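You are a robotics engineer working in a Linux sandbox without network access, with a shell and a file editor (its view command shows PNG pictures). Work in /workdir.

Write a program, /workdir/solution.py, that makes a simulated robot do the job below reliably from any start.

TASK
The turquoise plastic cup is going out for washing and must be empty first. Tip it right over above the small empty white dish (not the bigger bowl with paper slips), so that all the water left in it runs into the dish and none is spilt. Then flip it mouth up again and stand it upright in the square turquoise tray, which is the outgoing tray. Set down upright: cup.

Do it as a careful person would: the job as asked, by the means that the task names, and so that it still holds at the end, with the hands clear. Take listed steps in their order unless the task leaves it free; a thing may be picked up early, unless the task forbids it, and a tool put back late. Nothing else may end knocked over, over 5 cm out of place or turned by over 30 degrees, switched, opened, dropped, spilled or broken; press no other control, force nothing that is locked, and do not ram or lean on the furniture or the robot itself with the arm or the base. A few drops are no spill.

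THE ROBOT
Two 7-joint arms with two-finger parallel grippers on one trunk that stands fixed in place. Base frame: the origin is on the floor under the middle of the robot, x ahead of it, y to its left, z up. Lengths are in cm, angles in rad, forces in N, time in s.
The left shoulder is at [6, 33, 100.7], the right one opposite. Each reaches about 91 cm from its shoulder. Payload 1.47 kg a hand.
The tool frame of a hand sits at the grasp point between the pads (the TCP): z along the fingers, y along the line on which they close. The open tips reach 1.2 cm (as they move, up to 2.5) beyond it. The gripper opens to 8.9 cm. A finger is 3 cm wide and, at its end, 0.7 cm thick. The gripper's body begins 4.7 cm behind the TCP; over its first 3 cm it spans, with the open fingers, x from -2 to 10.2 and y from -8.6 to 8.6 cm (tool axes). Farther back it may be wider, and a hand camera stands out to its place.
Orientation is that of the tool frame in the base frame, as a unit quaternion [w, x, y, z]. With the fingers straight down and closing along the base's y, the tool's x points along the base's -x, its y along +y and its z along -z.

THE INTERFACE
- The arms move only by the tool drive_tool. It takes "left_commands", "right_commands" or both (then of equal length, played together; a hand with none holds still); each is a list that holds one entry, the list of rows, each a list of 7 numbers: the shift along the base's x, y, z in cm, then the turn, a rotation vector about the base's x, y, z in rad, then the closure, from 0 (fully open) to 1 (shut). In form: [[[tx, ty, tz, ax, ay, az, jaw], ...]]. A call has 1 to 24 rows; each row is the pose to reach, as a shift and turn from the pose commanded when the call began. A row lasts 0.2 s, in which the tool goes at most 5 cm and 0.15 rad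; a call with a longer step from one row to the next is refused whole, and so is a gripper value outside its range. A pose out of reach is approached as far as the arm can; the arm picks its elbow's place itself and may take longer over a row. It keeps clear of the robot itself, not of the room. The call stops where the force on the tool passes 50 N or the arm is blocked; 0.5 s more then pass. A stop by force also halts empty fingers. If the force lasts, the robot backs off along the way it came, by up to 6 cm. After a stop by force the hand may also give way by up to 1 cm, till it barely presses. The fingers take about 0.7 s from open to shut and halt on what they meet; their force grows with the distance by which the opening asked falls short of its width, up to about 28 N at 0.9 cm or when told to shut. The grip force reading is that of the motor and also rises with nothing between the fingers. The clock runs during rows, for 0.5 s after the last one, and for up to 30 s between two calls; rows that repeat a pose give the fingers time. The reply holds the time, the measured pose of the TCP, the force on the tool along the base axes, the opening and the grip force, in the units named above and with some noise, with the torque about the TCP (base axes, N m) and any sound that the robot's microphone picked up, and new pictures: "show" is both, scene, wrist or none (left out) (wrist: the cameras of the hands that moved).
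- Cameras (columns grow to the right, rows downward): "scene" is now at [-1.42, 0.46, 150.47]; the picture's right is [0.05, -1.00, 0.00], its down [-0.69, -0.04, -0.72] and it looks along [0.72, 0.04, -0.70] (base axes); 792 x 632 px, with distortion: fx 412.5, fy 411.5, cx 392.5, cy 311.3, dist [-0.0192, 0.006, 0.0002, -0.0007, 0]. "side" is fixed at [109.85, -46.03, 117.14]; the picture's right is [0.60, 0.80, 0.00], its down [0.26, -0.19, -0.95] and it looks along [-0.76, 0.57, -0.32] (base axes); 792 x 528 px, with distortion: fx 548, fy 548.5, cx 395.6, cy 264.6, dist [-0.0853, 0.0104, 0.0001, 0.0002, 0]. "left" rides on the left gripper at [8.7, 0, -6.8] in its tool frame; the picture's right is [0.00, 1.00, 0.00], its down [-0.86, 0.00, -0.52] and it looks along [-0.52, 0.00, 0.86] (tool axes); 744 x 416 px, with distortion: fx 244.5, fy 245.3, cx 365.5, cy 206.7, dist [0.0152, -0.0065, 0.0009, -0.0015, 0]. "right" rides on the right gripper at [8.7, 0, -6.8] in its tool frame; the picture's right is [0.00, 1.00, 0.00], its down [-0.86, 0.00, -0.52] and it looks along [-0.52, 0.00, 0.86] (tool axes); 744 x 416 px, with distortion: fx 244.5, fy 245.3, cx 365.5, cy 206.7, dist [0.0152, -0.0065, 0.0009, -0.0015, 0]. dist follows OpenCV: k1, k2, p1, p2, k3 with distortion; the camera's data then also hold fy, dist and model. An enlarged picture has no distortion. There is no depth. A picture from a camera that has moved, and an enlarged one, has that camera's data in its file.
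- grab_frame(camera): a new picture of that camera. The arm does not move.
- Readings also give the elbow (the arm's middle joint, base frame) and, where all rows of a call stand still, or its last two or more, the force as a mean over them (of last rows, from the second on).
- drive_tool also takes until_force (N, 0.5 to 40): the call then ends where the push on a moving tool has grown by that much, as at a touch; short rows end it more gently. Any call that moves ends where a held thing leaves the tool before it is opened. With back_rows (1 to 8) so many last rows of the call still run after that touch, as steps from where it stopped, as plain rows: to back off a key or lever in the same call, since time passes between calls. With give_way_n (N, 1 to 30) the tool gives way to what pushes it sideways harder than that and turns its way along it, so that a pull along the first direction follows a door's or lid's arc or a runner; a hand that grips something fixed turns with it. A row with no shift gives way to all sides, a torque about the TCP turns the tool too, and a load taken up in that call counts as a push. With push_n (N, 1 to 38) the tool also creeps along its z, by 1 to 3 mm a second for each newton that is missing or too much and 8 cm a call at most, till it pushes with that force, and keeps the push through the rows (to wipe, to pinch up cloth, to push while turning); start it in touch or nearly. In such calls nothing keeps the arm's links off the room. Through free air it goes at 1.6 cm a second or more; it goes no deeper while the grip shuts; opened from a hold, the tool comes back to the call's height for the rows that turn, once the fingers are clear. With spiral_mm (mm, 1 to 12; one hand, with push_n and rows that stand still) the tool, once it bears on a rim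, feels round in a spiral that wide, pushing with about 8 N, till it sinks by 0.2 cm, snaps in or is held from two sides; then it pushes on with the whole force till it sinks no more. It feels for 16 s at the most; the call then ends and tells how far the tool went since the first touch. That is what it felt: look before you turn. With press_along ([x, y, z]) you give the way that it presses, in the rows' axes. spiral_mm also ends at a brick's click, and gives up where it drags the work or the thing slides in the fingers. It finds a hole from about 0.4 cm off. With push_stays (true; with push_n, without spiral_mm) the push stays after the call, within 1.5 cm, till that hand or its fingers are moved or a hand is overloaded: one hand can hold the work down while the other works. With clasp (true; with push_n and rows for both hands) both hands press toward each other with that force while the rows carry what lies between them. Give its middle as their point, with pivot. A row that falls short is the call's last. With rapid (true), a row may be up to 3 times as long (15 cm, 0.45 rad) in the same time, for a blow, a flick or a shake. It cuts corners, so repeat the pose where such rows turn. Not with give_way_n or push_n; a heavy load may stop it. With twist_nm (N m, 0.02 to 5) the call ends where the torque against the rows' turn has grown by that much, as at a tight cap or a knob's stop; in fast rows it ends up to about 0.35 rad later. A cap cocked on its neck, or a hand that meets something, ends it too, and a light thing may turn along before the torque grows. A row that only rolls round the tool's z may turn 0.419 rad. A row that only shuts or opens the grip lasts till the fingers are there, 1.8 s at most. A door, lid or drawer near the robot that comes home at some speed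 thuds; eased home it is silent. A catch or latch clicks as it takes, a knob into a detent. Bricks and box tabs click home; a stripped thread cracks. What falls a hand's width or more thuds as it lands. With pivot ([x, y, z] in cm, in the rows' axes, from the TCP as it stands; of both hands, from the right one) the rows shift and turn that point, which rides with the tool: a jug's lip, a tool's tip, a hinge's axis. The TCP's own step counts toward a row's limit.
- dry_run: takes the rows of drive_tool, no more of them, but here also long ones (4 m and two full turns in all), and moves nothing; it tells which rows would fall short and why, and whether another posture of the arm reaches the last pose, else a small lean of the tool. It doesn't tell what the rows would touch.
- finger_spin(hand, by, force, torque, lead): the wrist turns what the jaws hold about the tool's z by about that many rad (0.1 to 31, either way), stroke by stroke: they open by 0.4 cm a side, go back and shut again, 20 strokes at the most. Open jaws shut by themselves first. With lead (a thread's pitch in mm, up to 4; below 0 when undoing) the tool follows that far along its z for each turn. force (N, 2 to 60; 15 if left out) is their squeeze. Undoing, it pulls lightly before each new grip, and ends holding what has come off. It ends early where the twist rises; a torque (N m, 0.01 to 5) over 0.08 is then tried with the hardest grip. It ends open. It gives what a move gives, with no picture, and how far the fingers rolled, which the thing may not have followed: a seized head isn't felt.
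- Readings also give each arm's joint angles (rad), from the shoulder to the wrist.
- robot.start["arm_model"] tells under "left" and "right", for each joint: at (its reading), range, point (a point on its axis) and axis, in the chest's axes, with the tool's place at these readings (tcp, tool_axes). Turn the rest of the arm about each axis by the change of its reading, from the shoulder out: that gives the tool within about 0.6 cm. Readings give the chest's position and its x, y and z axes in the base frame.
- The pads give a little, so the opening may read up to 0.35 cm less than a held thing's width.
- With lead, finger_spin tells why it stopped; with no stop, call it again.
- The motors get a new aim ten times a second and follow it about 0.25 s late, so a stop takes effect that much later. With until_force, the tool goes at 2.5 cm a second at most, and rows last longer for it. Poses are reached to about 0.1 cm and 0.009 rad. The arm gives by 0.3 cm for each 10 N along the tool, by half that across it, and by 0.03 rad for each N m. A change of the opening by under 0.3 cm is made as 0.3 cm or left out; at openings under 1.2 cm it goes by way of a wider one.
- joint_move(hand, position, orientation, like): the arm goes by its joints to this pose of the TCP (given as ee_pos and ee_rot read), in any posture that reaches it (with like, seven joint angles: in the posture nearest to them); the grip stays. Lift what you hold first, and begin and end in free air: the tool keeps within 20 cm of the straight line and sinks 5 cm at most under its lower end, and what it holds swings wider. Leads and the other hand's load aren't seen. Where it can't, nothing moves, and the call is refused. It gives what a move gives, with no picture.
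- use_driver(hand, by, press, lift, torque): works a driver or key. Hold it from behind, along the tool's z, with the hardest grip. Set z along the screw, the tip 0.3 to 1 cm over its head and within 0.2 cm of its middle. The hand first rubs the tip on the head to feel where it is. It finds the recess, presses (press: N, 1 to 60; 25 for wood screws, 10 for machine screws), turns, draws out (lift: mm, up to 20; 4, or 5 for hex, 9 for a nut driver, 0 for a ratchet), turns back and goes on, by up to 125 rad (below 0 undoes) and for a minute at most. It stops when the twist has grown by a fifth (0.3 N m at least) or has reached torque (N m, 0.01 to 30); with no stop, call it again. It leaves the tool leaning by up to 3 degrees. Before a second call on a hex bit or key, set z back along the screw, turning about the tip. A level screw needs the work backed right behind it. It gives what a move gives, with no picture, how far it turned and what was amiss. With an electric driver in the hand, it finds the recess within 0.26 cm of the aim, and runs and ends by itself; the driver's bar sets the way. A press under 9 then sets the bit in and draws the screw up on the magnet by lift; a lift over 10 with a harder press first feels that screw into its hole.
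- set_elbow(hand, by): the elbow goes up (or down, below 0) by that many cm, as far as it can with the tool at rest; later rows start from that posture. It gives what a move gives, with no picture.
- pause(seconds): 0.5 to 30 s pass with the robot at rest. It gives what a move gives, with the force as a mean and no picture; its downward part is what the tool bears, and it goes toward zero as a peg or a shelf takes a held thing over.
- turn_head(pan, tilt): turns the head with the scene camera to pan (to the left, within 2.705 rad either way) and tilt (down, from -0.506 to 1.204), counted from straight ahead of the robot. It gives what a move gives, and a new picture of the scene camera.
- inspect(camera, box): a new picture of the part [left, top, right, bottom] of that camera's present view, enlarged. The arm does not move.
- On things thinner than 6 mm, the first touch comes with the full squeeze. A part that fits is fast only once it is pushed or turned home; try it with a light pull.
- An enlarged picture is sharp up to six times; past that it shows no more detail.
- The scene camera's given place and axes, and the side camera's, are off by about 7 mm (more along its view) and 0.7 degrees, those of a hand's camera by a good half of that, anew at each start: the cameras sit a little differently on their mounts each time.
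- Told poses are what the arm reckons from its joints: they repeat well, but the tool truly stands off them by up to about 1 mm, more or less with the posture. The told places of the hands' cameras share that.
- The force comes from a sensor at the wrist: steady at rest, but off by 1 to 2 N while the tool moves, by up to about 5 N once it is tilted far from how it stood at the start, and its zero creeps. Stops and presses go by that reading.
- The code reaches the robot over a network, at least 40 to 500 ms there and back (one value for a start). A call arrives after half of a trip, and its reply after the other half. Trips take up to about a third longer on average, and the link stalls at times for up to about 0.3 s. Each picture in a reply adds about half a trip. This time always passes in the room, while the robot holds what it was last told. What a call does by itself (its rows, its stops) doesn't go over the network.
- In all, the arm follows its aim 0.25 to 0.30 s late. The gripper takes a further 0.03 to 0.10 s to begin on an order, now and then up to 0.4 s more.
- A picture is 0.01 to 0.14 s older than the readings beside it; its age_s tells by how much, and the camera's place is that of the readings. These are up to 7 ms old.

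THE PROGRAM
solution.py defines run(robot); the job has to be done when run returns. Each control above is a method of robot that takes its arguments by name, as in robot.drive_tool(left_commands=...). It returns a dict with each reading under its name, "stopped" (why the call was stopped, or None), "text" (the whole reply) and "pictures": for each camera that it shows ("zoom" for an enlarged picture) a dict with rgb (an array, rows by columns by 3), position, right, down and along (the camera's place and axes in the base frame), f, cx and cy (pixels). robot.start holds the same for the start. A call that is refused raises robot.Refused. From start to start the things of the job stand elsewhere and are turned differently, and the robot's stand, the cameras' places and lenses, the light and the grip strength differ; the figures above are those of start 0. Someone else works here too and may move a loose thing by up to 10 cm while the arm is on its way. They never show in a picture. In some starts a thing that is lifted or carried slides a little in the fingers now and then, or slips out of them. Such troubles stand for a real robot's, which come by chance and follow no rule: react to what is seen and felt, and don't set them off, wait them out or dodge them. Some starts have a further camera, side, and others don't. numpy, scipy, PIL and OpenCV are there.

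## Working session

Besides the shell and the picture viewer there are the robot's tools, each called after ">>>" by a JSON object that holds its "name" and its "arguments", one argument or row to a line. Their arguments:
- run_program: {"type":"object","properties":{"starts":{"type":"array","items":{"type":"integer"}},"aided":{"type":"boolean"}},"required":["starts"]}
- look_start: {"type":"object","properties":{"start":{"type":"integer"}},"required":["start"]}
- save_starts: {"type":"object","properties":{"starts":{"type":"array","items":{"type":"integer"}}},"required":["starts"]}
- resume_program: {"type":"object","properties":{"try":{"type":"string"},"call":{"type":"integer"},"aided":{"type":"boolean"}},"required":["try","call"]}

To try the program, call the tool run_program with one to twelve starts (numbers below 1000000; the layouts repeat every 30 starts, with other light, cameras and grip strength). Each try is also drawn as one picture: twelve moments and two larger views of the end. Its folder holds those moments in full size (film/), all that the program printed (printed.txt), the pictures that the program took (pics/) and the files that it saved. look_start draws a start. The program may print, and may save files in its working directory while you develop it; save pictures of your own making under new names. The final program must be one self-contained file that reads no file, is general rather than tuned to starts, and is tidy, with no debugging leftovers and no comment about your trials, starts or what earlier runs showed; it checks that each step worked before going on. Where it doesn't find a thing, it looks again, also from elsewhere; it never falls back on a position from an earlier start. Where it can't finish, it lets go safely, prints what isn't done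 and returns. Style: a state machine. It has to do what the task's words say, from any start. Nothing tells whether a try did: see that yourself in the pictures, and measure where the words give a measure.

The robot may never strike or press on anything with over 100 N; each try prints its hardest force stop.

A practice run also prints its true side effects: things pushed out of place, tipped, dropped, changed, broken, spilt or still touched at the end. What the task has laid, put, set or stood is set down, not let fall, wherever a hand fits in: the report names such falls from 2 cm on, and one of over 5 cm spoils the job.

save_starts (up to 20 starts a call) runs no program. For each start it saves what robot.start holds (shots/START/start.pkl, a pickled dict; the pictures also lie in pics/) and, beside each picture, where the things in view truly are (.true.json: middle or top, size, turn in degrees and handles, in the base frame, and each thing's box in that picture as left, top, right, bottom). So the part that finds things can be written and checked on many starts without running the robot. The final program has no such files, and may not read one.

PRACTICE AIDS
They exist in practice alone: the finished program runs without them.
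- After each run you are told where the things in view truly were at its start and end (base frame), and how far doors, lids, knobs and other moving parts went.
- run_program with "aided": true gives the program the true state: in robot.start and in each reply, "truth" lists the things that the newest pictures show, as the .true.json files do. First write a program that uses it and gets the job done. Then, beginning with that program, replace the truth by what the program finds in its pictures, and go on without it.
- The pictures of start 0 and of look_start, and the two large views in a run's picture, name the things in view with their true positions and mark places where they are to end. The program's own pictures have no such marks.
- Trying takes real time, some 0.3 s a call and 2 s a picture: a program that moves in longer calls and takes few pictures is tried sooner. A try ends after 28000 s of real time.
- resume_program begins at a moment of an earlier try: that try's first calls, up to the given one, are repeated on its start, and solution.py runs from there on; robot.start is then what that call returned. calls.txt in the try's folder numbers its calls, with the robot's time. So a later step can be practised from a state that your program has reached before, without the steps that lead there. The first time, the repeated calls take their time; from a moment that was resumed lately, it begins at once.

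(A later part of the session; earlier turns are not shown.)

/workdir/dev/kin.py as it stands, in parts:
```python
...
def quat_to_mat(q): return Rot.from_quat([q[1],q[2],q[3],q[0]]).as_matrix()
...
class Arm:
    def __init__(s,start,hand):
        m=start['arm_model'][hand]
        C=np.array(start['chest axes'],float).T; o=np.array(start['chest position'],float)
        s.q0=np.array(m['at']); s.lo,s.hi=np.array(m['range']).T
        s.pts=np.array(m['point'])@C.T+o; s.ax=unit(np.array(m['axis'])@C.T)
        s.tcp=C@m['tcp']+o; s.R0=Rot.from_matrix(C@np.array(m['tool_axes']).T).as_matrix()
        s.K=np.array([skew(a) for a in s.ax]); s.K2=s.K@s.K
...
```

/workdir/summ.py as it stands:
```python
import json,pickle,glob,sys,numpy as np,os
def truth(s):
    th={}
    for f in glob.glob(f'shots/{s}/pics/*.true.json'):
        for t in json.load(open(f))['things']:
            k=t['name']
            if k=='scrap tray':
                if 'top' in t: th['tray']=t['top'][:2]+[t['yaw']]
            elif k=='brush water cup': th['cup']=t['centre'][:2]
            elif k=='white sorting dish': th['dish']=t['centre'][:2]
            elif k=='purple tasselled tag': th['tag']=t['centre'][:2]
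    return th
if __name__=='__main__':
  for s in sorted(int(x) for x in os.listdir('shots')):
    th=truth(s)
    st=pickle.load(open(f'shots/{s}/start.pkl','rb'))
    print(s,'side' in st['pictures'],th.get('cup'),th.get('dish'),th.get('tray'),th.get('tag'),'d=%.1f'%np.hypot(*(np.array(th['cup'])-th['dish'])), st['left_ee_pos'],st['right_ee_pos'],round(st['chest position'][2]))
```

```bash
cd /workdir; mkdir -p src; cat > src/a_head.py <<'E'
"""Empty the turquoise cup into the small white dish and stand it in the turquoise tray.

One hand takes the cup from the side and rolls it right over above the dish.  If that
hand cannot reach the tray, it stands the empty cup on the mat and the other takes over.
The things are found by fitting their outlines to pictures, anew before every step, and
each motion is first played through on a model of the arm.

Lengths are in cm, angles in rad; places are in the base frame unless said otherwise.
"""
from collections import namedtuple

import cv2
import numpy as np
from scipy import ndimage
from scipy.optimize import least_squares
from scipy.spatial.transform import Rotation

HANDS = ("left", "right")
UP = np.array([0.0, 0.0, 1.0])

DESK_Z, MAT_Z, TRAY_FLOOR_Z = 75.0, 75.6, 75.4
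CUP_HEIGHT, CUP_RIM_R, CUP_FOOT_R = 8.5, 3.58, 2.7
DISH_R, DISH_TOP_Z = 6.0, 79.2
TRAY_HALF, TRAY_TOP_Z = 5.0, 78.0
WORK_AREA = ((22.0, 104.0), (-44.0, 46.0))


# ------------------------------------------------------------------------- geometry

def unit(v):
    return v / np.linalg.norm(v, axis=-1, keepdims=True)


def xyz(x, y, z):
    return np.stack(np.broadcast_arrays(x, y, z), -1).astype(float)


def turn(vector):
    """Rotation matrices of rotation vectors."""
    vector = np.asarray(vector, float)
    return Rotation.from_rotvec(vector.reshape(-1, 3)).as_matrix().reshape(vector.shape + (3,))


def turn_between(first, second):
    """The rotation vector that takes the first axes to the second."""
    change = second @ np.swapaxes(first, -1, -2)
    return Rotation.from_matrix(change.reshape(-1, 3, 3)).as_rotvec().reshape(change.shape[:-1])


def apply(axes, v):
    return (axes @ np.asarray(v, float)[..., None])[..., 0]


def apart(a, b):
    """Distance seen from above."""
    return np.hypot(a[..., 0] - b[..., 0], a[..., 1] - b[..., 1])


def grid(xs, ys, step):
    x, y = np.meshgrid(np.arange(xs[0], xs[1] + 1e-6, step), np.arange(ys[0], ys[1] + 1e-6, step),
                       indexing="ij")
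    return xyz(x, y, 0.0)


Pose = namedtuple("Pose", "place axes")

E
cat > src/b_vision.py <<'E'

# --------------------------------------------------------------------------- seeing

class View:
    """A picture with its camera.  Colours are held as logs: green/red, blue/green, green."""

    def __init__(self, picture):
        self.eye = np.array(picture["position"], float)
        self.axes = np.column_stack([picture["right"], picture["down"], picture["along"]])
        self.focal = np.array([picture["f"], picture.get("fy", picture["f"])])
        self.middle = np.array([picture["cx"], picture["cy"]])
        self.distortion = picture.get("dist", np.zeros(5))
        smooth = cv2.GaussianBlur(picture["rgb"].astype(np.float32), (0, 0), 0.8)
        red, green, blue = np.moveaxis(np.log(smooth + 3.0), -1, 0)
        self.colours = np.dstack([green - red, blue - green, green])
        self.clear = np.ones(green.shape, np.uint8)

    def project(self, points):
        """Pixels of points; those far outside the field of view get (-99, -99)."""
        local = (points - self.eye) @ self.axes
        depth = np.maximum(local[..., 2], 1e-3)
        x, y = local[..., 0] / depth, local[..., 1] / depth
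        r2 = x * x + y * y
        k1, k2, p1, p2, k3 = self.distortion
        gain = 1 + r2 * (k1 + r2 * (k2 + r2 * k3))
        bent = np.stack([x * gain + 2 * p1 * x * y + p2 * (r2 + 2 * x * x),
                         y * gain + 2 * p2 * x * y + p1 * (r2 + 2 * y * y)], -1)
        return np.where((r2 < 4.0)[..., None], bent * self.focal + self.middle, -99.0)

    def sample(self, points):
        """The colours at points, and whether the picture shows them."""
        shape = points.shape[:-1]
        pixels = self.project(points).reshape(-1, 2).astype(np.float32)
        count = len(pixels)
        pixels = np.pad(pixels, ((0, -count % 1024), (0, 0))).reshape(-1, 1024, 2)
        colours = cv2.remap(self.colours, pixels, None, cv2.INTER_LINEAR,
                            borderMode=cv2.BORDER_REPLICATE)
        seen = cv2.remap(self.clear, pixels, None, cv2.INTER_NEAREST)
        return colours.reshape(-1, 3)[:count].reshape(shape + (3,)), seen.ravel()[:count].reshape(shape) > 0

    def hide(self, points, margin=4):
        """Ignore the part of the picture that the hull of these points covers."""
        pixels = self.project(points)
        hull = cv2.convexHull(pixels[pixels[:, 0] != -99.0].round().astype(np.int32))
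        if hull is not None:
            cv2.fillConvexPoly(self.clear, hull, 0)
            cv2.polylines(self.clear, [hull], True, 0, 2 * margin)

    def mat_colour(self):
        """The colour of the pale mat, the commonest one on the desk that is not wood."""
        colours, seen = self.sample(grid(*WORK_AREA, 1.0) + MAT_Z * UP)
        colours = colours[seen]
        pale = colours[(colours[:, 0] < 0.0) & (np.abs(colours[:, 1] + 0.1) < 0.2)]
        if len(pale) < 300:
            return None
        return np.median(pale[pale[:, 2] > np.percentile(pale[:, 2], 85) - 0.35], axis=0)


# Points on an outline, the directions out of it and along it, and which points count.
Outline = namedtuple("Outline", "points out along counts")


def ring(angles, radius, height):
    out = xyz(np.cos(angles), np.sin(angles), 0.0)
    return radius * out + height * UP, out, np.cross(UP, out)


def cup_outline(eye):
    """The cup's silhouette in its own frame, for one or many places of the eye."""
    flare = (CUP_RIM_R - CUP_FOOT_R) / CUP_HEIGHT
    facing = np.arctan2(eye[..., 1:2], eye[..., :1])
    half = np.arccos(np.clip((CUP_FOOT_R + flare * eye[..., 2:]) / np.hypot(eye[..., :1], eye[..., 1:2]), -1, 1))
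    rim = ring(facing + np.pi + (np.pi - half) * np.linspace(-0.95, 0.95, 20), CUP_RIM_R, CUP_HEIGHT)
    foot = ring(facing + half * np.linspace(-0.8, 0.8, 6), CUP_FOOT_R, 0.1)
    heights = np.tile(np.linspace(0.15, 0.85, 5) * CUP_HEIGHT, 2)[:, None]
    wall, out, _ = ring(facing + half * np.repeat([-1, 1], 5), CUP_FOOT_R + flare * heights, heights)
    parts = zip(rim, foot, (wall, out, unit(UP + flare * out)))
    return Outline(*(np.concatenate(part, -2) for part in parts), (np.arange(36) < 20) | (half > 0.5))


def cup_rim(eye):
    return Outline(*ring(np.arange(48) * np.pi / 24, CUP_RIM_R, CUP_HEIGHT), np.ones(48, bool))


def dish_outline(eye):
    return Outline(*ring(np.arange(40) * np.pi / 20, DISH_R, DISH_TOP_Z - MAT_Z), np.ones(40, bool))


def tray_outline(eye):
    """The tray's silhouette: the top of the far walls and the foot of the near ones."""
    _, out, along = ring(np.repeat(np.arange(4), 7) * np.pi / 2, 0.0, 0.0)
    points = TRAY_HALF * out + np.tile(np.linspace(-3.6, 3.6, 7), 4)[:, None] * along
    near = eye @ out.T > TRAY_HALF
    points = points + np.where(near, 0.2, TRAY_TOP_Z - DESK_Z)[..., None] * UP
    return Outline(points, out, along, np.ones(28, bool))


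def finger_outline(eye):
    """The edges of the open finger tips that the hand's camera sees, in the tool frame."""
    edges = [((-1.5, 4.5, -1.8), (-1.5, 4.5, 0.6), (-0.6, -0.8, 0.0), 8),
             ((-1.0, 4.5, 1.2), (1.0, 4.5, 1.2), (0.0, -0.8, 0.6), 8),
             ((1.5, 4.85, 1.2), (1.5, 5.05, 1.2), (0.6, 0.0, 0.8), 3),
             ((1.5, 5.25, 0.2), (1.5, 5.25, 0.9), (0.6, 0.8, 0.0), 4)]
    parts = [(np.linspace(a, b, n), np.tile(out, (n, 1)), np.tile(unit(np.subtract(b, a)), (n, 1)))
             for a, b, out, n in edges]
    one = [np.concatenate(part) for part in zip(*parts)]
    return Outline(*(np.concatenate([part, part * (1, -1, 1)]) for part in one), np.ones(46, bool))


# cue: weights of the colours whose sum drops by 1 or more from the thing to what is round it.
# least, most: bounds of the colour inside it, counted from the mat's.
Kind = namedtuple("Kind", "outline cue foot_z turns inside least most")
CUP = Kind(cup_outline, (7.0, 0.0, 0.0), MAT_Z, (0.0,), (2.2, 6.0), (0.16, -0.1, -1.4), (0.5, 0.24, 0.2))
DISH = Kind(dish_outline, (5.0, 0.0, 2.5), MAT_Z, (0.0,), (3.8, 3.6), (0.04, -0.02, -0.1), (0.26, 0.18, 0.8))
TRAY = Kind(tray_outline, (3.0, 0.0, 0.0), DESK_Z, np.arange(8) * np.pi / 16, (3.0, 2.0),
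            (0.38, -0.05, -0.9), (1.0, 0.28, 0.6))


def contrast(view, outline, pose, cue, gap):
    """How plainly each point of an outline shows as an edge (0 to 1), and if it is in view."""
    shape = outline((view.eye - pose.place) @ pose.axes)
    points = pose.place[..., None, :] + shape.points @ pose.axes.T
    step = gap * shape.out @ pose.axes.T
    (inner, inner_seen), (outer, outer_seen) = view.sample(points - step), view.sample(points + step)
    return np.clip((inner - outer) @ cue, 0.0, 1.0), inner_seen & outer_seen & shape.counts


def edge_planes(view, outline, pose, cue, reach):
    """For each point of an outline, the plane through the eye and the best edge near it."""
    shape = outline((view.eye - pose.place) @ pose.axes)
    points = pose.place + shape.points @ pose.axes.T
    out, along = shape.out @ pose.axes.T, shape.along @ pose.axes.T
    offsets = np.linspace(-1.4, 1.4, 57) * reach
    colours, seen = view.sample(points[:, None] + offsets[:, None] * out[:, None])
    drop = -ndimage.gaussian_filter1d(colours @ cue, 2.5, axis=1, order=1, mode="nearest")
    drop *= ndimage.minimum_filter1d(seen, 9, axis=1) * (np.abs(offsets) <= reach)
    best = drop.argmax(axis=1)
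    good = shape.counts & (drop.max(axis=1) > 0.025) & (np.abs(offsets[best]) < 0.95 * reach)
    edges = points + offsets[best, None] * out
    return shape.points[good], unit(np.cross(edges - view.eye, along))[good]


def fit(views, outline, cue, pose_of, values, spread, reaches):
    """Adjust the values until the outline at pose_of(values) lies on edges of the views.

    Returns them with the number of points that then lie on an edge.
    """
    first = values = np.array(values, float)
    for reach in reaches:
        planes = [(view.eye, *edge_planes(view, outline, pose_of(values), cue, reach)) for view in views]

        def misses(trial):
            pose = pose_of(trial)
            return np.concatenate([((pose.place + points @ pose.axes.T - eye) * normals).sum(-1)
                                   for eye, points, normals in planes])

        values = least_squares(lambda v: np.r_[misses(v), 0.1 * (v - first) / spread], values,
                               loss="cauchy", f_scale=0.25 * reach).x
    return values, int((np.abs(misses(values)) < 0.4 * reaches[-1]).sum())


Found = namedtuple("Found", "place axes score")


def find(views, kind, area=WORK_AREA, least_seen=0.4, foot_z=None):
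    """The best match of a standing thing within an area, or None."""
    foot_z = kind.foot_z if foot_z is None else foot_z
    places = grid(*area, 0.8).reshape(-1, 3) + foot_z * UP
    radius, height = kind.inside
    probes = np.concatenate([ring(np.arange(n) * 2 * np.pi / n, r, height)[0]
                             for n, r in ((8, radius), (4, radius / 2))])
    alike = shown = 0.0
    for view in views:
        colours, seen = view.sample(places[:, None] + probes)
        colours = colours - view.mat
        alike += (seen & np.all((colours > kind.least) & (colours < kind.most), -1)).sum(-1)
        shown += seen.sum(-1)
    places = places[alike >= 0.5 * np.maximum(shown, 3)]
    if not len(places):
        return None

    def score(pose, gap):
        plain, seen = np.concatenate([contrast(v, kind.outline, pose, kind.cue, gap) for v in views], -1)
        enough = least_seen * seen.shape[-1] / len(views)
        return (plain * seen).sum(-1) / np.maximum(seen.sum(-1) + 2, enough + 2)

    def pose_of(values):
        return Pose(xyz(values[0], values[1], foot_z), turn(values[2] * UP))

    scores = np.array([score(Pose(places, turn(angle * UP)), 0.7) for angle in kind.turns])
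    best = None
    for _ in range(3):
        which, where = np.unravel_index(scores.argmax(), scores.shape)
        if scores[which, where] < 0.35:
            break
        values, _ = fit(views, kind.outline, kind.cue, pose_of, (*places[where, :2], kind.turns[which]),
                        (3.0, 3.0, 1.0 if kind is TRAY else 1e-3), (1.2, 0.7, 0.5))
        found = Found(*pose_of(values), score(pose_of(values), 0.45))
        if best is None or found.score > best.score:
            best = found
        scores[:, apart(places, places[where]) < 3.0] = 0.0
    return best if best and best.score > 0.5 else None


def camera_error(pictures, tools):
    """How far a hand's camera sits off its told place (tool axes), from its open fingers."""
    view, tool = View(pictures[0]), tools[0]
    view.colours = np.max([View(picture).colours for picture in pictures], axis=0)
    cue = (0.0, 0.0, -1.5)
    shifts = np.stack(np.meshgrid(*3 * [np.arange(-1.5, 1.51, 0.15)]), -1).reshape(-1, 3)
    plain, seen = contrast(view, finger_outline, Pose(tool.place + shifts @ tool.axes.T, tool.axes), cue, 0.15)
    shift = shifts[((plain * seen).mean(-1) - 0.01 * (shifts ** 2).sum(-1)).argmax()]

    def pose_of(values):
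        axes = turn(values[3] * view.axes[:, 2]) @ tool.axes
        return Pose(view.eye + axes @ ((tool.place - view.eye) @ tool.axes + values[:3]), axes)

    values, hits = fit([view], finger_outline, cue, pose_of, (*shift, 0.0), (2.0, 2.0, 2.0, 0.03), (0.3, 0.2, 0.15))
    return -values[:3], -values[3], hits

E
cat > build.sh <<'E'
#!/bin/bash
cd /workdir; cat src/[a-z]_*.py > ${1:-solution.py}
E
chmod +x build.sh; ./build.sh dev/sol.py
cat > dev/t7.py <<'E'
import pickle,sys,os,glob,time; sys.path.insert(0,'dev'); sys.path.insert(0,'.')
from sol import *
from kin import quat_to_mat
from summ import truth
np.set_printoptions(precision=2,suppress=True,linewidth=200)
E=[]
for s in sorted(int(x) for x in os.listdir('shots')):
    st=pickle.load(open(f'shots/{s}/start.pkl','rb'))
    for h in HANDS:
        tool=Pose(np.array(st[h+'_ee_pos']),quat_to_mat(st[h+'_ee_rot']))
        e,r,n=camera_error([st['pictures'][h]],[tool]); E.append([*e,r,n])
E=np.array(E); print(E.mean(0),E.std(0),np.abs(E).max(0),np.sort(E[:,4]))
E
time python3 dev/t7.py
```

```text
[-0.01 -0.03  0.11 -0.   43.56] [0.41 0.3  0.42 0.01 2.  ] [ 0.99  0.97  1.29  0.01 46.  ] [39. 40. 40. 40. 40. 40. 40. 41. 41. 41. 41. 41. 41. 42. 42. 42. 42. 42. 42. 42. 42. 42. 43. 43. 43. 43. 43. 44. 44. 44. 44. 44. 44. 44. 44. 44. 44. 44. 44. 44. 44. 44. 45. 45. 45. 45. 45. 45. 45.
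 45. 45. 45. 45. 45. 46. 46. 46. 46. 46. 46. 46. 46. 46. 46. 46. 46. 46. 46.]
real	0m13.081s
user	0m9.073s
sys	0m4.654s
```

```bash
cd /workdir; python3 - <<'E'
s=open('src/b_vision.py').read()
i=s.index("def camera_error")
s=s[:i]+'''def mount_error(pictures, tools):
    """How a hand's camera sits off its told place, seen from the open fingers.

    Returns its shift (tool axes) and roll; both are zero if the fingers are not made out.
    """
    view, tool = View(pictures[0]), tools[0]
    view.colours = np.max([View(picture).colours for picture in pictures], axis=0)
    cue = (0.0, 0.0, -1.5)
    shifts = np.stack(np.meshgrid(*3 * [np.arange(-1.5, 1.51, 0.15)]), -1).reshape(-1, 3)
    plain, seen = contrast(view, finger_outline, Pose(tool.place + shifts @ tool.axes.T, tool.axes), cue, 0.15)
    shift = shifts[((plain * seen).mean(-1) - 0.01 * (shifts ** 2).sum(-1)).argmax()]

    def pose_of(values):
        axes = turn(values[3] * view.axes[:, 2]) @ tool.axes
        return Pose(view.eye + axes @ ((tool.place - view.eye) @ tool.axes + values[:3]), axes)

    values, hits = fit([view], finger_outline, cue, pose_of, (*shift, 0.0), (2.0, 2.0, 2.0, 0.03), (0.3, 0.2, 0.15))
    return -values if hits >= 28 else np.zeros(4)


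def hand_view(picture, tool, error):
    view = View(picture)
    view.eye = view.eye + tool.axes @ error[:3]
    view.axes = turn(error[3] * view.axes[:, 2]) @ view.axes
    return view


def hide_hand(view, tool, width):
    """Mask the fingers, their links and the gripper's body in the hand's own picture."""
    pad = width / 2
    parts = [[(x, y, z) for x in (-1.5, 2.6) for y in (-5.0, 0.0, 5.0) for z in (-4.6, -5.2)]]
    for side in (-1, 1):
        finger = [(pad, 1.7), (pad + 0.9, 1.7), (pad, -2.7), (pad + 1.3, -2.7)]
        link = [(pad - 0.3, -2.0), (pad + 1.6, -1.9), (pad + 3.4, -4.6), (pad - 1.5, -5.0)]
        parts += [[(x, side * y, z) for x in (-1.6, 1.6) for y, z in part] for part in (finger, link)]
    for part in parts:
        view.hide(tool.place + np.array(part) @ tool.axes.T)


def hide_cup(view, cup):
    angles = np.arange(16) * np.pi / 8
    rings = np.concatenate([ring(angles, CUP_FOOT_R, 0.0)[0], ring(angles, CUP_RIM_R + 0.1, CUP_HEIGHT)[0]])
    view.hide(cup.place + rings @ cup.axes.T)

'''
open('src/b_vision.py','w').write(s)
E
./build.sh dev/sol.py
cat > dev/t8.py <<'E'
import pickle,sys,os,glob,time; sys.path.insert(0,'dev'); sys.path.insert(0,'.')
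from sol import *
from kin import quat_to_mat
from summ import truth
np.set_printoptions(precision=2,suppress=True,linewidth=200)
def tool(r,h): return Pose(np.array(r[h+'_ee_pos']),quat_to_mat(r[h+'_ee_rot']))
def load(f):
    out=pickle.load(open(f,'rb')); views=[]
    for h in HANDS:
        e=mount_error([r['pictures'][h] for r in out[:2]],[tool(r,h) for r in out[:2]])
        for r in out[:2]:
            v=hand_view(r['pictures'][h],tool(r,h),e); hide_hand(v,tool(r,h),8.9); v.mat=v.mat_colour(); v.rgb=r['pictures'][h]['rgb']; views.append(v)
    sc=View(out[3]['pictures']['scene']); sc.mat=sc.mat_colour()
    return views,sc
if __name__=='__main__':
  for f in sorted(glob.glob('runs/005_start*/log.pkl')):
    s=int(f.split('start')[1].split('/')[0]); t=truth(s); views,sc=load(f)
    o=[]; t0=time.time()
    for vs in (views,[sc]):
      for k,n in ((CUP,'cup'),(DISH,'dish'),(TRAY,'tray')):
        r=find(vs,k); o.append(None if r is None else np.r_[r.place[:2]-t[n][:2],r.score])
    print(s,*o,'%.1f'%(time.time()-t0),views[0].mat-views[1].mat)
  cv2.imwrite('pics/a.png',np.vstack([np.where(v.clear[...,None],v.rgb,v.rgb//2+60) for v in views[1::2]])[...,::-1])
E
time python3 dev/t8.py
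```

```text
13 [-0.26 -0.03  0.81] [-0.42  0.07  0.89] [-0.22 -0.    0.98] [1.87 0.64 0.83] [2.27 0.52 0.91] [1.63 0.61 0.93] 0.8 [-0.   -0.    0.11]
15 [-0.14 -0.06  0.9 ] [-0.27  0.06  0.61] [-0.02 -0.36  0.93] [0.22 0.47 0.85] [0.21 0.61 0.79] [0.84 0.44 0.93] 0.9 [-0.01 -0.01  0.13]
16 [-0.21 -0.23  0.93] [-0.25 -0.15  0.86] [ 0.05 -0.05  0.94] [1.6  1.64 0.92] [1.62 1.83 0.8 ] [2.09 1.98 0.93] 1.1 [-0.   -0.    0.06]
18 [-0.12  0.17  0.9 ] [-0.1   0.35  0.98] [0.09 0.13 0.98] [0.01 0.11 0.89] [-0.15  0.03  0.95] [0.34 0.28 0.93] 1.2 [-0.   -0.    0.01]
19 [-0.1   0.13  0.84] [0.18 0.05 0.78] [-0.01  0.04  0.98] [0.22 1.28 0.89] [0.42 1.39 0.79] [-0.19  0.63  0.93] 1.2 [-0.01 -0.01 -0.12]
2 [-0.36 -0.49  0.88] [-0.3  -0.31  0.84] [-0.39 -0.44  0.98] [-0.84  1.07  0.81] [-0.72  1.17  0.86] [-0.6   1.14  0.93] 1.3 [ 0.   -0.   -0.04]
21 [-0.29 -0.06  0.74] [-0.32 -0.03  0.94] [0.02 0.02 0.97] [0.31 0.8  0.83] [0.7  1.28 0.9 ] [0.85 0.66 0.91] 1.0 [-0.   -0.   -0.06]
23 [-0.52 -0.1   0.82] [-0.47 -0.18  0.78] [-0.39 -0.01  0.98] [-1.93  0.56  0.82] [-1.8   0.71  0.77] [-0.99  1.35  0.93] 1.0 [0.  0.  0.1]
28 [-0.01  0.05  0.85] [-0.31 -0.3   0.79] [ 0.01 -0.02  0.96] [ 2.12 -0.5   0.86] [ 2.49 -0.76  0.78] [ 2.9  -1.55  0.93] 0.9 [0.02 0.   0.09]
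4 [ 0.07 -0.23  0.89] [ 0.06 -0.24  0.86] [-0.02 -0.3   0.98] [0.93 1.38 0.84] [1.29 1.43 0.75] [0.7  0.68 0.93] 0.9 [-0.   -0.    0.02]
6 [-0.17 -0.11  0.93] [-0.22 -0.14  0.88] [-0.09 -0.21  0.98] [ 3.21 -0.75  0.94] [ 4.   -0.54  0.69] [ 2.61 -1.25  0.93] 0.9 [ 0.    0.   -0.04]
9 [-0.03  0.04  0.84] [-0.11  0.2   0.75] [0.21 0.07 0.98] [0.04 0.97 0.83] [-0.02  1.22  0.82] [0.62 0.92 0.93] 1.0 [-0.01 -0.01 -0.01]
real	0m21.916s
user	0m17.865s
sys	0m4.832s
```

View /workdir/pics/a.png

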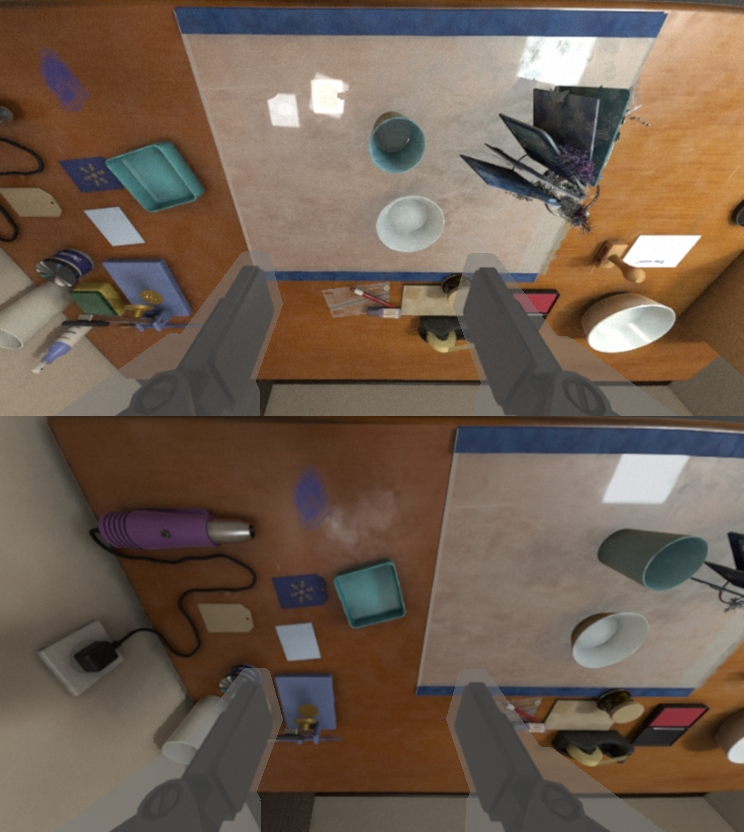

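```bash
cd /workdir; cat >> src/b_vision.py <<'E'

class Desk:
    """What else stands on the desk, carved out of several views, and where the mat is bare."""

    LEVELS = 14

    def __init__(self, views, known):
        self.corner = np.array([WORK_AREA[0][0] - 10.0, WORK_AREA[1][0] - 14.0, MAT_Z])
        self.cells = self.corner + grid((0, 104), (0, 118), 1.0)
        voxels = self.cells[:, :, None] + (1.0 + np.arange(self.LEVELS))[:, None] * UP
        filled, witnesses = np.ones(voxels.shape[:3], bool), 0
        bare = mat = shown = 0
        for view in views:
            teal, blue, light = np.moveaxis(view.colours - view.mat, -1, 0)
            dark = ((teal > 0.06) & (light < -0.25)) | (light < -1.3)
            marks = np.dstack([ndimage.maximum_filter(dark, 5), (teal < 0.06) & (light > -1.1),
                               (np.abs(teal) < 0.15) & (np.abs(blue) < 0.12) & (light > -0.5)])
            values, seen = view.sample(voxels, marks.astype(np.float32))
            filled &= ~seen | (values[..., 0] > 0.3)
            witnesses += seen
            values, seen = view.sample(self.cells, marks.astype(np.float32))
            bare, mat, shown = bare + seen * values[..., 1], mat + seen * values[..., 2], shown + seen
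        top = self.spread(bare > 0.6 * np.maximum(shown, 2))
        self.mat = self.spread(mat > 0.6 * np.maximum(shown, 2))
        height = np.cumprod(filled & (witnesses >= 2), axis=2).sum(axis=2) * (top > 4.0)
        for place, radius in known:
            height[apart(self.cells, place) < radius] = 0
        self.height = height
        levels = np.arange(40)
        self.to_tall = self.distances((height >= 9)[..., None] & (levels <= self.LEVELS))
        self.to_low = self.distances((height >= 3)[..., None] & (levels <= 4))

    @staticmethod
    def spread(mask):
        """For each cell, how far it lies inside the hull of the mask's largest patch."""
        labels, count = ndimage.label(ndimage.binary_opening(mask))
        inside = np.zeros(mask.shape, np.uint8)
        if count:
            patch = labels == 1 + np.bincount(labels.ravel())[1:].argmax()
            cv2.fillConvexPoly(inside, cv2.convexHull(cv2.findNonZero(patch.astype(np.uint8))), 1)
        return ndimage.distance_transform_edt(inside)

    @staticmethod
    def distances(solid):
        return ndimage.distance_transform_edt(~solid) if solid.any() else np.full(solid.shape, 99.0)

    def lookup(self, field, points):
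        index = np.clip((points - self.corner).round().astype(int), 0, np.array(field.shape) - 1)
        return field[index[..., 0], index[..., 1], index[..., 2]]

E
python3 - <<'E'
s=open('/workdir/src/b_vision.py').read()
s=s.replace('''    def sample(self, points):
        """The colours at points, and whether the picture shows them."""''','''    def sample(self, points, layers=None):
        """The colours (or other layers) at points, and whether the picture shows them."""''')
s=s.replace("cv2.remap(self.colours, pixels,","cv2.remap(self.colours if layers is None else layers, pixels,")
open('/workdir/src/b_vision.py','w').write(s)
E
./build.sh dev/sol.py
cat > dev/t9.py <<'E'
import sys; sys.path.insert(0,'dev')
from t8 import *
ims=[]; D={}
for f in sorted(glob.glob('runs/005_start*/log.pkl')):
    s=int(f.split('start')[1].split('/')[0]); t=truth(s); views,sc=load(f)
    t0=time.time()
    d=Desk(views,[(np.array(t['cup']),6.5),(np.array(t['dish']),7),(np.array(t['tray']),7.5)]); D[s]=d
    c,seen=views[1].sample(d.cells,views[1].rgb.astype(np.float32)); im=(c*seen[...,None]*.7).astype(np.uint8)
    im[d.height>=3]=(255,255,0); im[d.height>=9]=(255,0,0); im[(d.mat>0)&(d.mat<1.5)]=(0,255,0)
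    im=cv2.resize(im[::-1,::-1],None,fx=3,fy=3,interpolation=cv2.INTER_NEAREST); cv2.putText(im,str(s),(5,300),0,.7,(255,255,255)); ims.append(im)
    w=d.cells[(d.height>=9)&(d.cells[...,1]>20)&(d.cells[...,1]<55)&(d.cells[...,0]<90)]; print(s,w.min(0),w.max(0),time.time()-t0)
cv2.imwrite('pics/a.png',np.vstack([np.hstack(ims[i:i+4]) for i in (0,4,8)])[...,::-1])
pickle.dump(D,open('dev/desks.pkl','wb'))
E
python3 dev/t9.py
```

```text
13 [68.  32.  75.6] [77.  40.  75.6] 0.34844422340393066Traceback (most recent call last):
  File "/workdir/dev/t9.py", line 11, in <module>
    w=d.cells[(d.height>=9)&(d.cells[...,1]>20)&(d.cells[...,1]<55)&(d.cells[...,0]<90)]; print(s,w.min(0),w.max(0),time.time()-t0)
                                                                                                  ~~~~~^^^
    return umr_minimum(a, axis, None, out, keepdims, initial, where)
ValueError: zero-size array to reduction operation minimum which has no identity
```

View /workdir/pics/a.png

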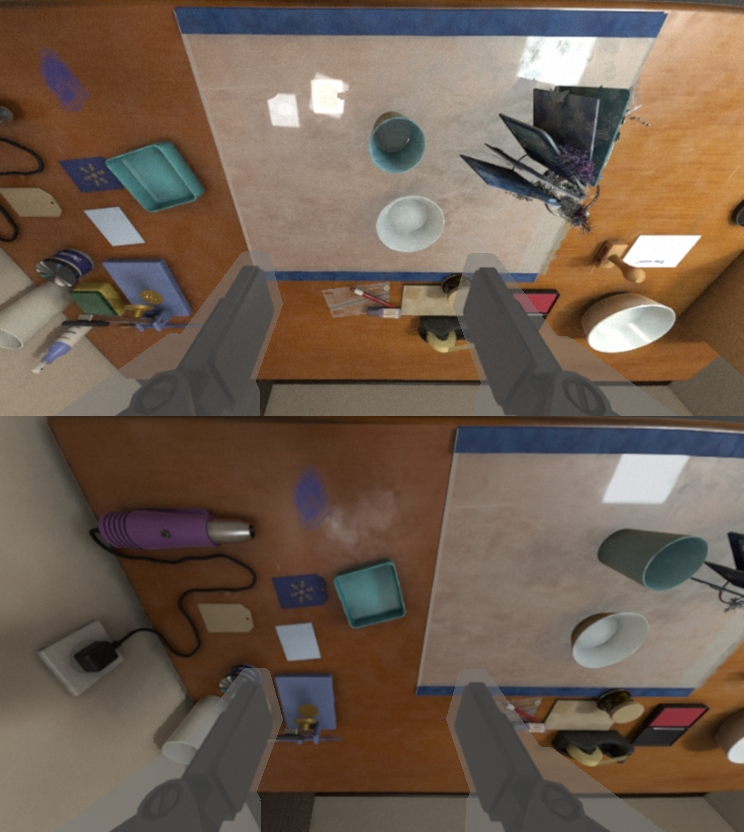

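```bash
cd /workdir; sed -i 's/print(s,w.min(0),w.max(0),time.time()-t0)/print(s,len(w) and (w.min(0),w.max(0)))/' dev/t9.py; python3 dev/t9.py && echo ok
```

```text
13 (array([68. , 32. , 75.6]), array([77. , 40. , 75.6]))
15 0
16 (array([64. , 27. , 75.6]), array([73. , 36. , 75.6]))
18 (array([67. , 37. , 75.6]), array([71. , 43. , 75.6]))
19 (array([68. , 37. , 75.6]), array([78. , 46. , 75.6]))
2 (array([67. , 32. , 75.6]), array([71. , 37. , 75.6]))
21 (array([67. , 27. , 75.6]), array([71. , 32. , 75.6]))
23 (array([63. , 28. , 75.6]), array([72. , 35. , 75.6]))
28 0
4 (array([68. , 32. , 75.6]), array([71. , 37. , 75.6]))
6 (array([72. , 37. , 75.6]), array([76. , 42. , 75.6]))
9 (array([62. , 37. , 75.6]), array([66. , 43. , 75.6]))
ok
```

View /workdir/pics/a.png

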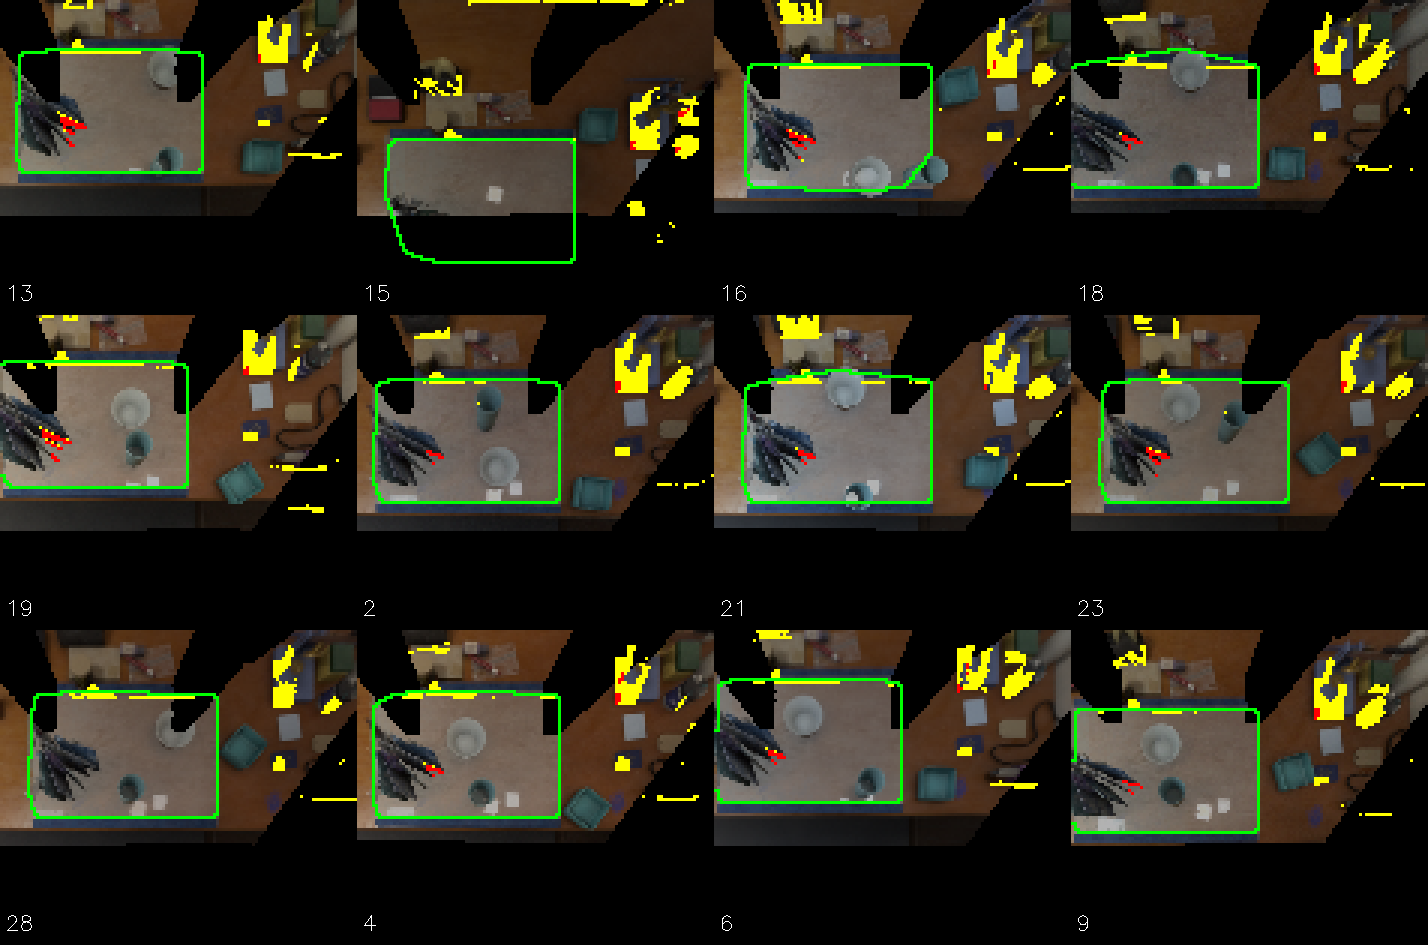

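```bash
cd /workdir; cat > dev/t10.py <<'E'
import sys; sys.path.insert(0,'dev')
from t8 import *
ims=[]
for s in (18,15):
    views,sc=load(f'runs/005_start{s}/log.pkl'); row=[]
    for view in views[:3]:
        teal, blue, light = np.moveaxis(view.colours - view.mat, -1, 0)
        dark = ((teal > 0.06) & (light < -0.25)) | (light < -1.3)
        im=view.rgb.copy(); im[dark]=im[dark]//2+np.uint8([100,0,0]); row.append(im); print(view.mat)
    ims.append(np.vstack(row))
cv2.imwrite('pics/a.png',cv2.resize(np.hstack(ims)[...,::-1],None,fx=.85,fy=.85))
E
python3 dev/t10.py
```

```text
[-0.09 -0.07  4.84]
[-0.08 -0.07  4.83]
[-0.14 -0.1   4.8 ]
[-0.13 -0.13  4.88]
[-0.12 -0.13  4.75]
[-0.12 -0.11  4.87]
```

View /workdir/pics/a.png

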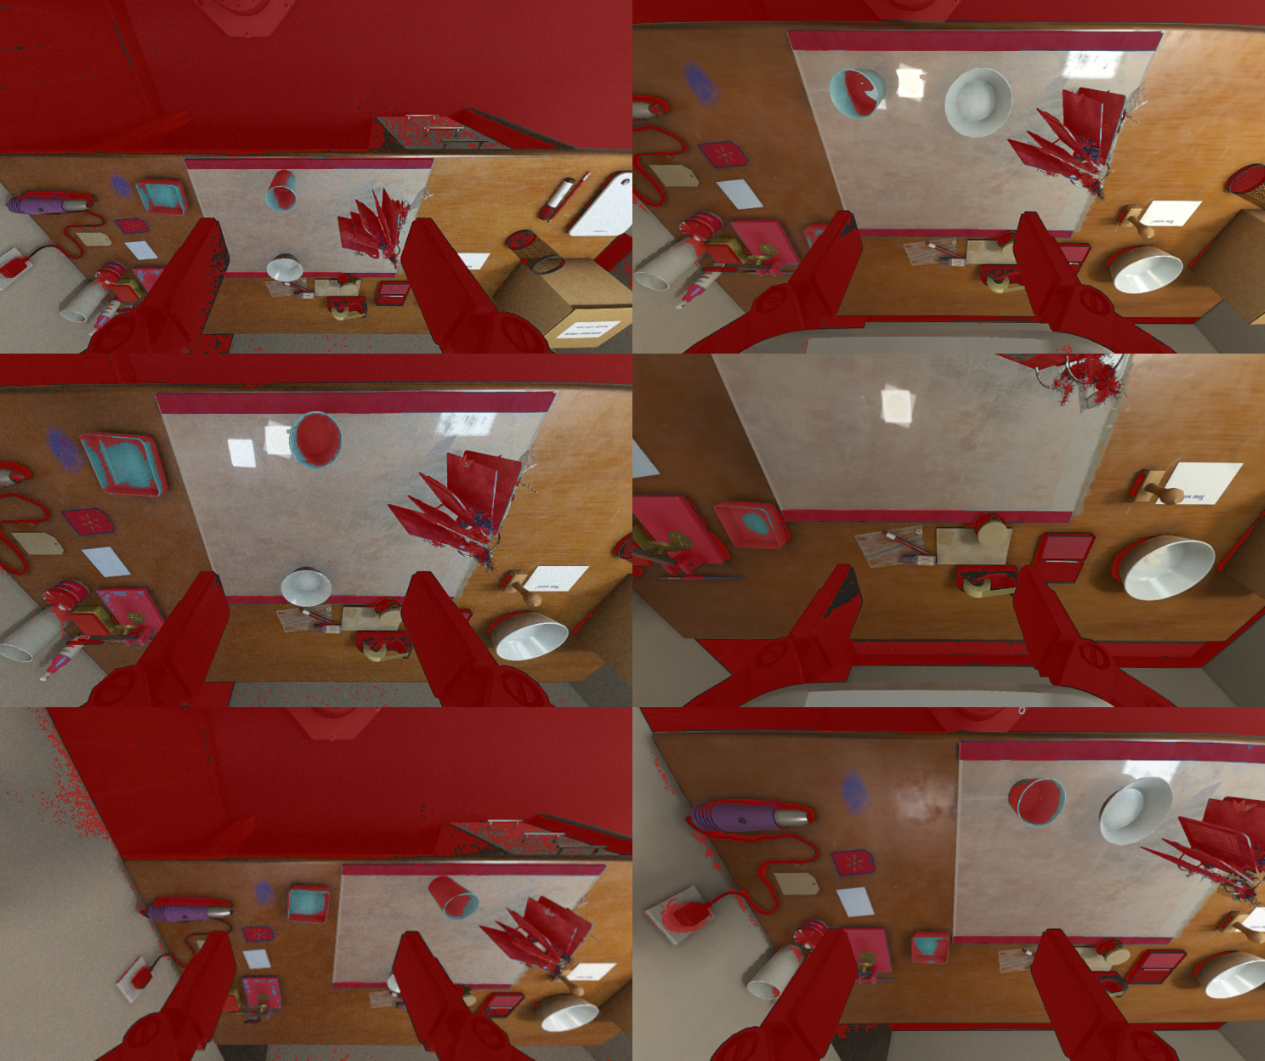

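```bash
cd /workdir; python3 - <<'E'
s=open('src/b_vision.py').read()
s=s.replace('''            dark = ((teal > 0.06) & (light < -0.25)) | (light < -1.3)
            marks = np.dstack([ndimage.maximum_filter(dark, 5), (teal < 0.06) & (light > -1.1),
                               (np.abs(teal) < 0.15) & (np.abs(blue) < 0.12) & (light > -0.5)])
            values, seen = view.sample(voxels, marks.astype(np.float32))
            filled &= ~seen | (values[..., 0] > 0.3)
            witnesses += seen
            values, seen = view.sample(self.cells, marks.astype(np.float32))
            bare, mat, shown = bare + seen * values[..., 1], mat + seen * values[..., 2], shown + seen
        top = self.spread(bare > 0.6 * np.maximum(shown, 2))
        self.mat = self.spread(mat > 0.6 * np.maximum(shown, 2))
''','''            dark = (((teal > 0.06) | (blue > 0.1)) & (light < -0.25)) | (light < -1.3)
            woody = (teal < -0.05) & (blue < -0.15) & (light > -1.2)
            pale = (np.abs(teal) < 0.12) & (np.abs(blue) < 0.12) & (light > -0.4)
            marks = np.dstack([ndimage.maximum_filter(dark, 5), woody, pale]).astype(np.float32)
            values, seen = view.sample(voxels, marks)
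            filled &= ~seen | (values[..., 0] > 0.3)
            witnesses += seen
            values, seen = view.sample(self.cells, marks)
            wood, mat, shown = wood + seen * values[..., 1], mat + seen * values[..., 2], shown + seen
        self.mat = self.depth_in(mat > 0.6 * np.maximum(shown, 2), 1)
        top = self.depth_in(wood + mat > 0.6 * np.maximum(shown, 2), 3)
''').replace("bare = mat = shown = 0","wood = mat = shown = 0")
s=s.replace('''    def spread(mask):
        """For each cell, how far it lies inside the hull of the mask's largest patch."""
        labels, count = ndimage.label(ndimage.binary_opening(mask))
        inside = np.zeros(mask.shape, np.uint8)
        if count:
            patch = labels == 1 + np.bincount(labels.ravel())[1:].argmax()
            cv2.fillConvexPoly(inside, cv2.convexHull(cv2.findNonZero(patch.astype(np.uint8))), 1)
''','''    def depth_in(mask, patches):
        """For each cell, how far it lies inside the hull of the mask's largest patches."""
        labels, count = ndimage.label(ndimage.binary_opening(mask))
        inside = np.zeros(mask.shape, np.uint8)
        if count:
            sizes = np.bincount(labels.ravel())[1:]
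            largest = [k + 1 for k in np.argsort(-sizes)[:patches] if sizes[k] > 0.05 * sizes.max()]
            cells = cv2.findNonZero(np.isin(labels, largest).astype(np.uint8))
            cv2.fillConvexPoly(inside, cv2.convexHull(cells), 1)
''')
open('src/b_vision.py','w').write(s)
E
./build.sh dev/sol.py; python3 dev/t9.py && echo ok
```

```text
13 (array([64. , 32. , 75.6]), array([80. , 47. , 75.6]))
15 (array([37. , 27. , 75.6]), array([48. , 42. , 75.6]))
16 (array([59. , 27. , 75.6]), array([74. , 42. , 75.6]))
18 (array([59. , 37. , 75.6]), array([75. , 54. , 75.6]))
19 (array([65. , 37. , 75.6]), array([80. , 53. , 75.6]))
2 (array([59. , 32. , 75.6]), array([74. , 47. , 75.6]))
21 (array([59. , 27. , 75.6]), array([74. , 43. , 75.6]))
23 (array([59. , 28. , 75.6]), array([74. , 42. , 75.6]))
28 (array([59. , 27. , 75.6]), array([74. , 43. , 75.6]))
4 (array([59. , 32. , 75.6]), array([74. , 47. , 75.6]))
6 (array([64. , 37. , 75.6]), array([80. , 52. , 75.6]))
9 (array([54. , 37. , 75.6]), array([71. , 54. , 75.6]))
ok
```

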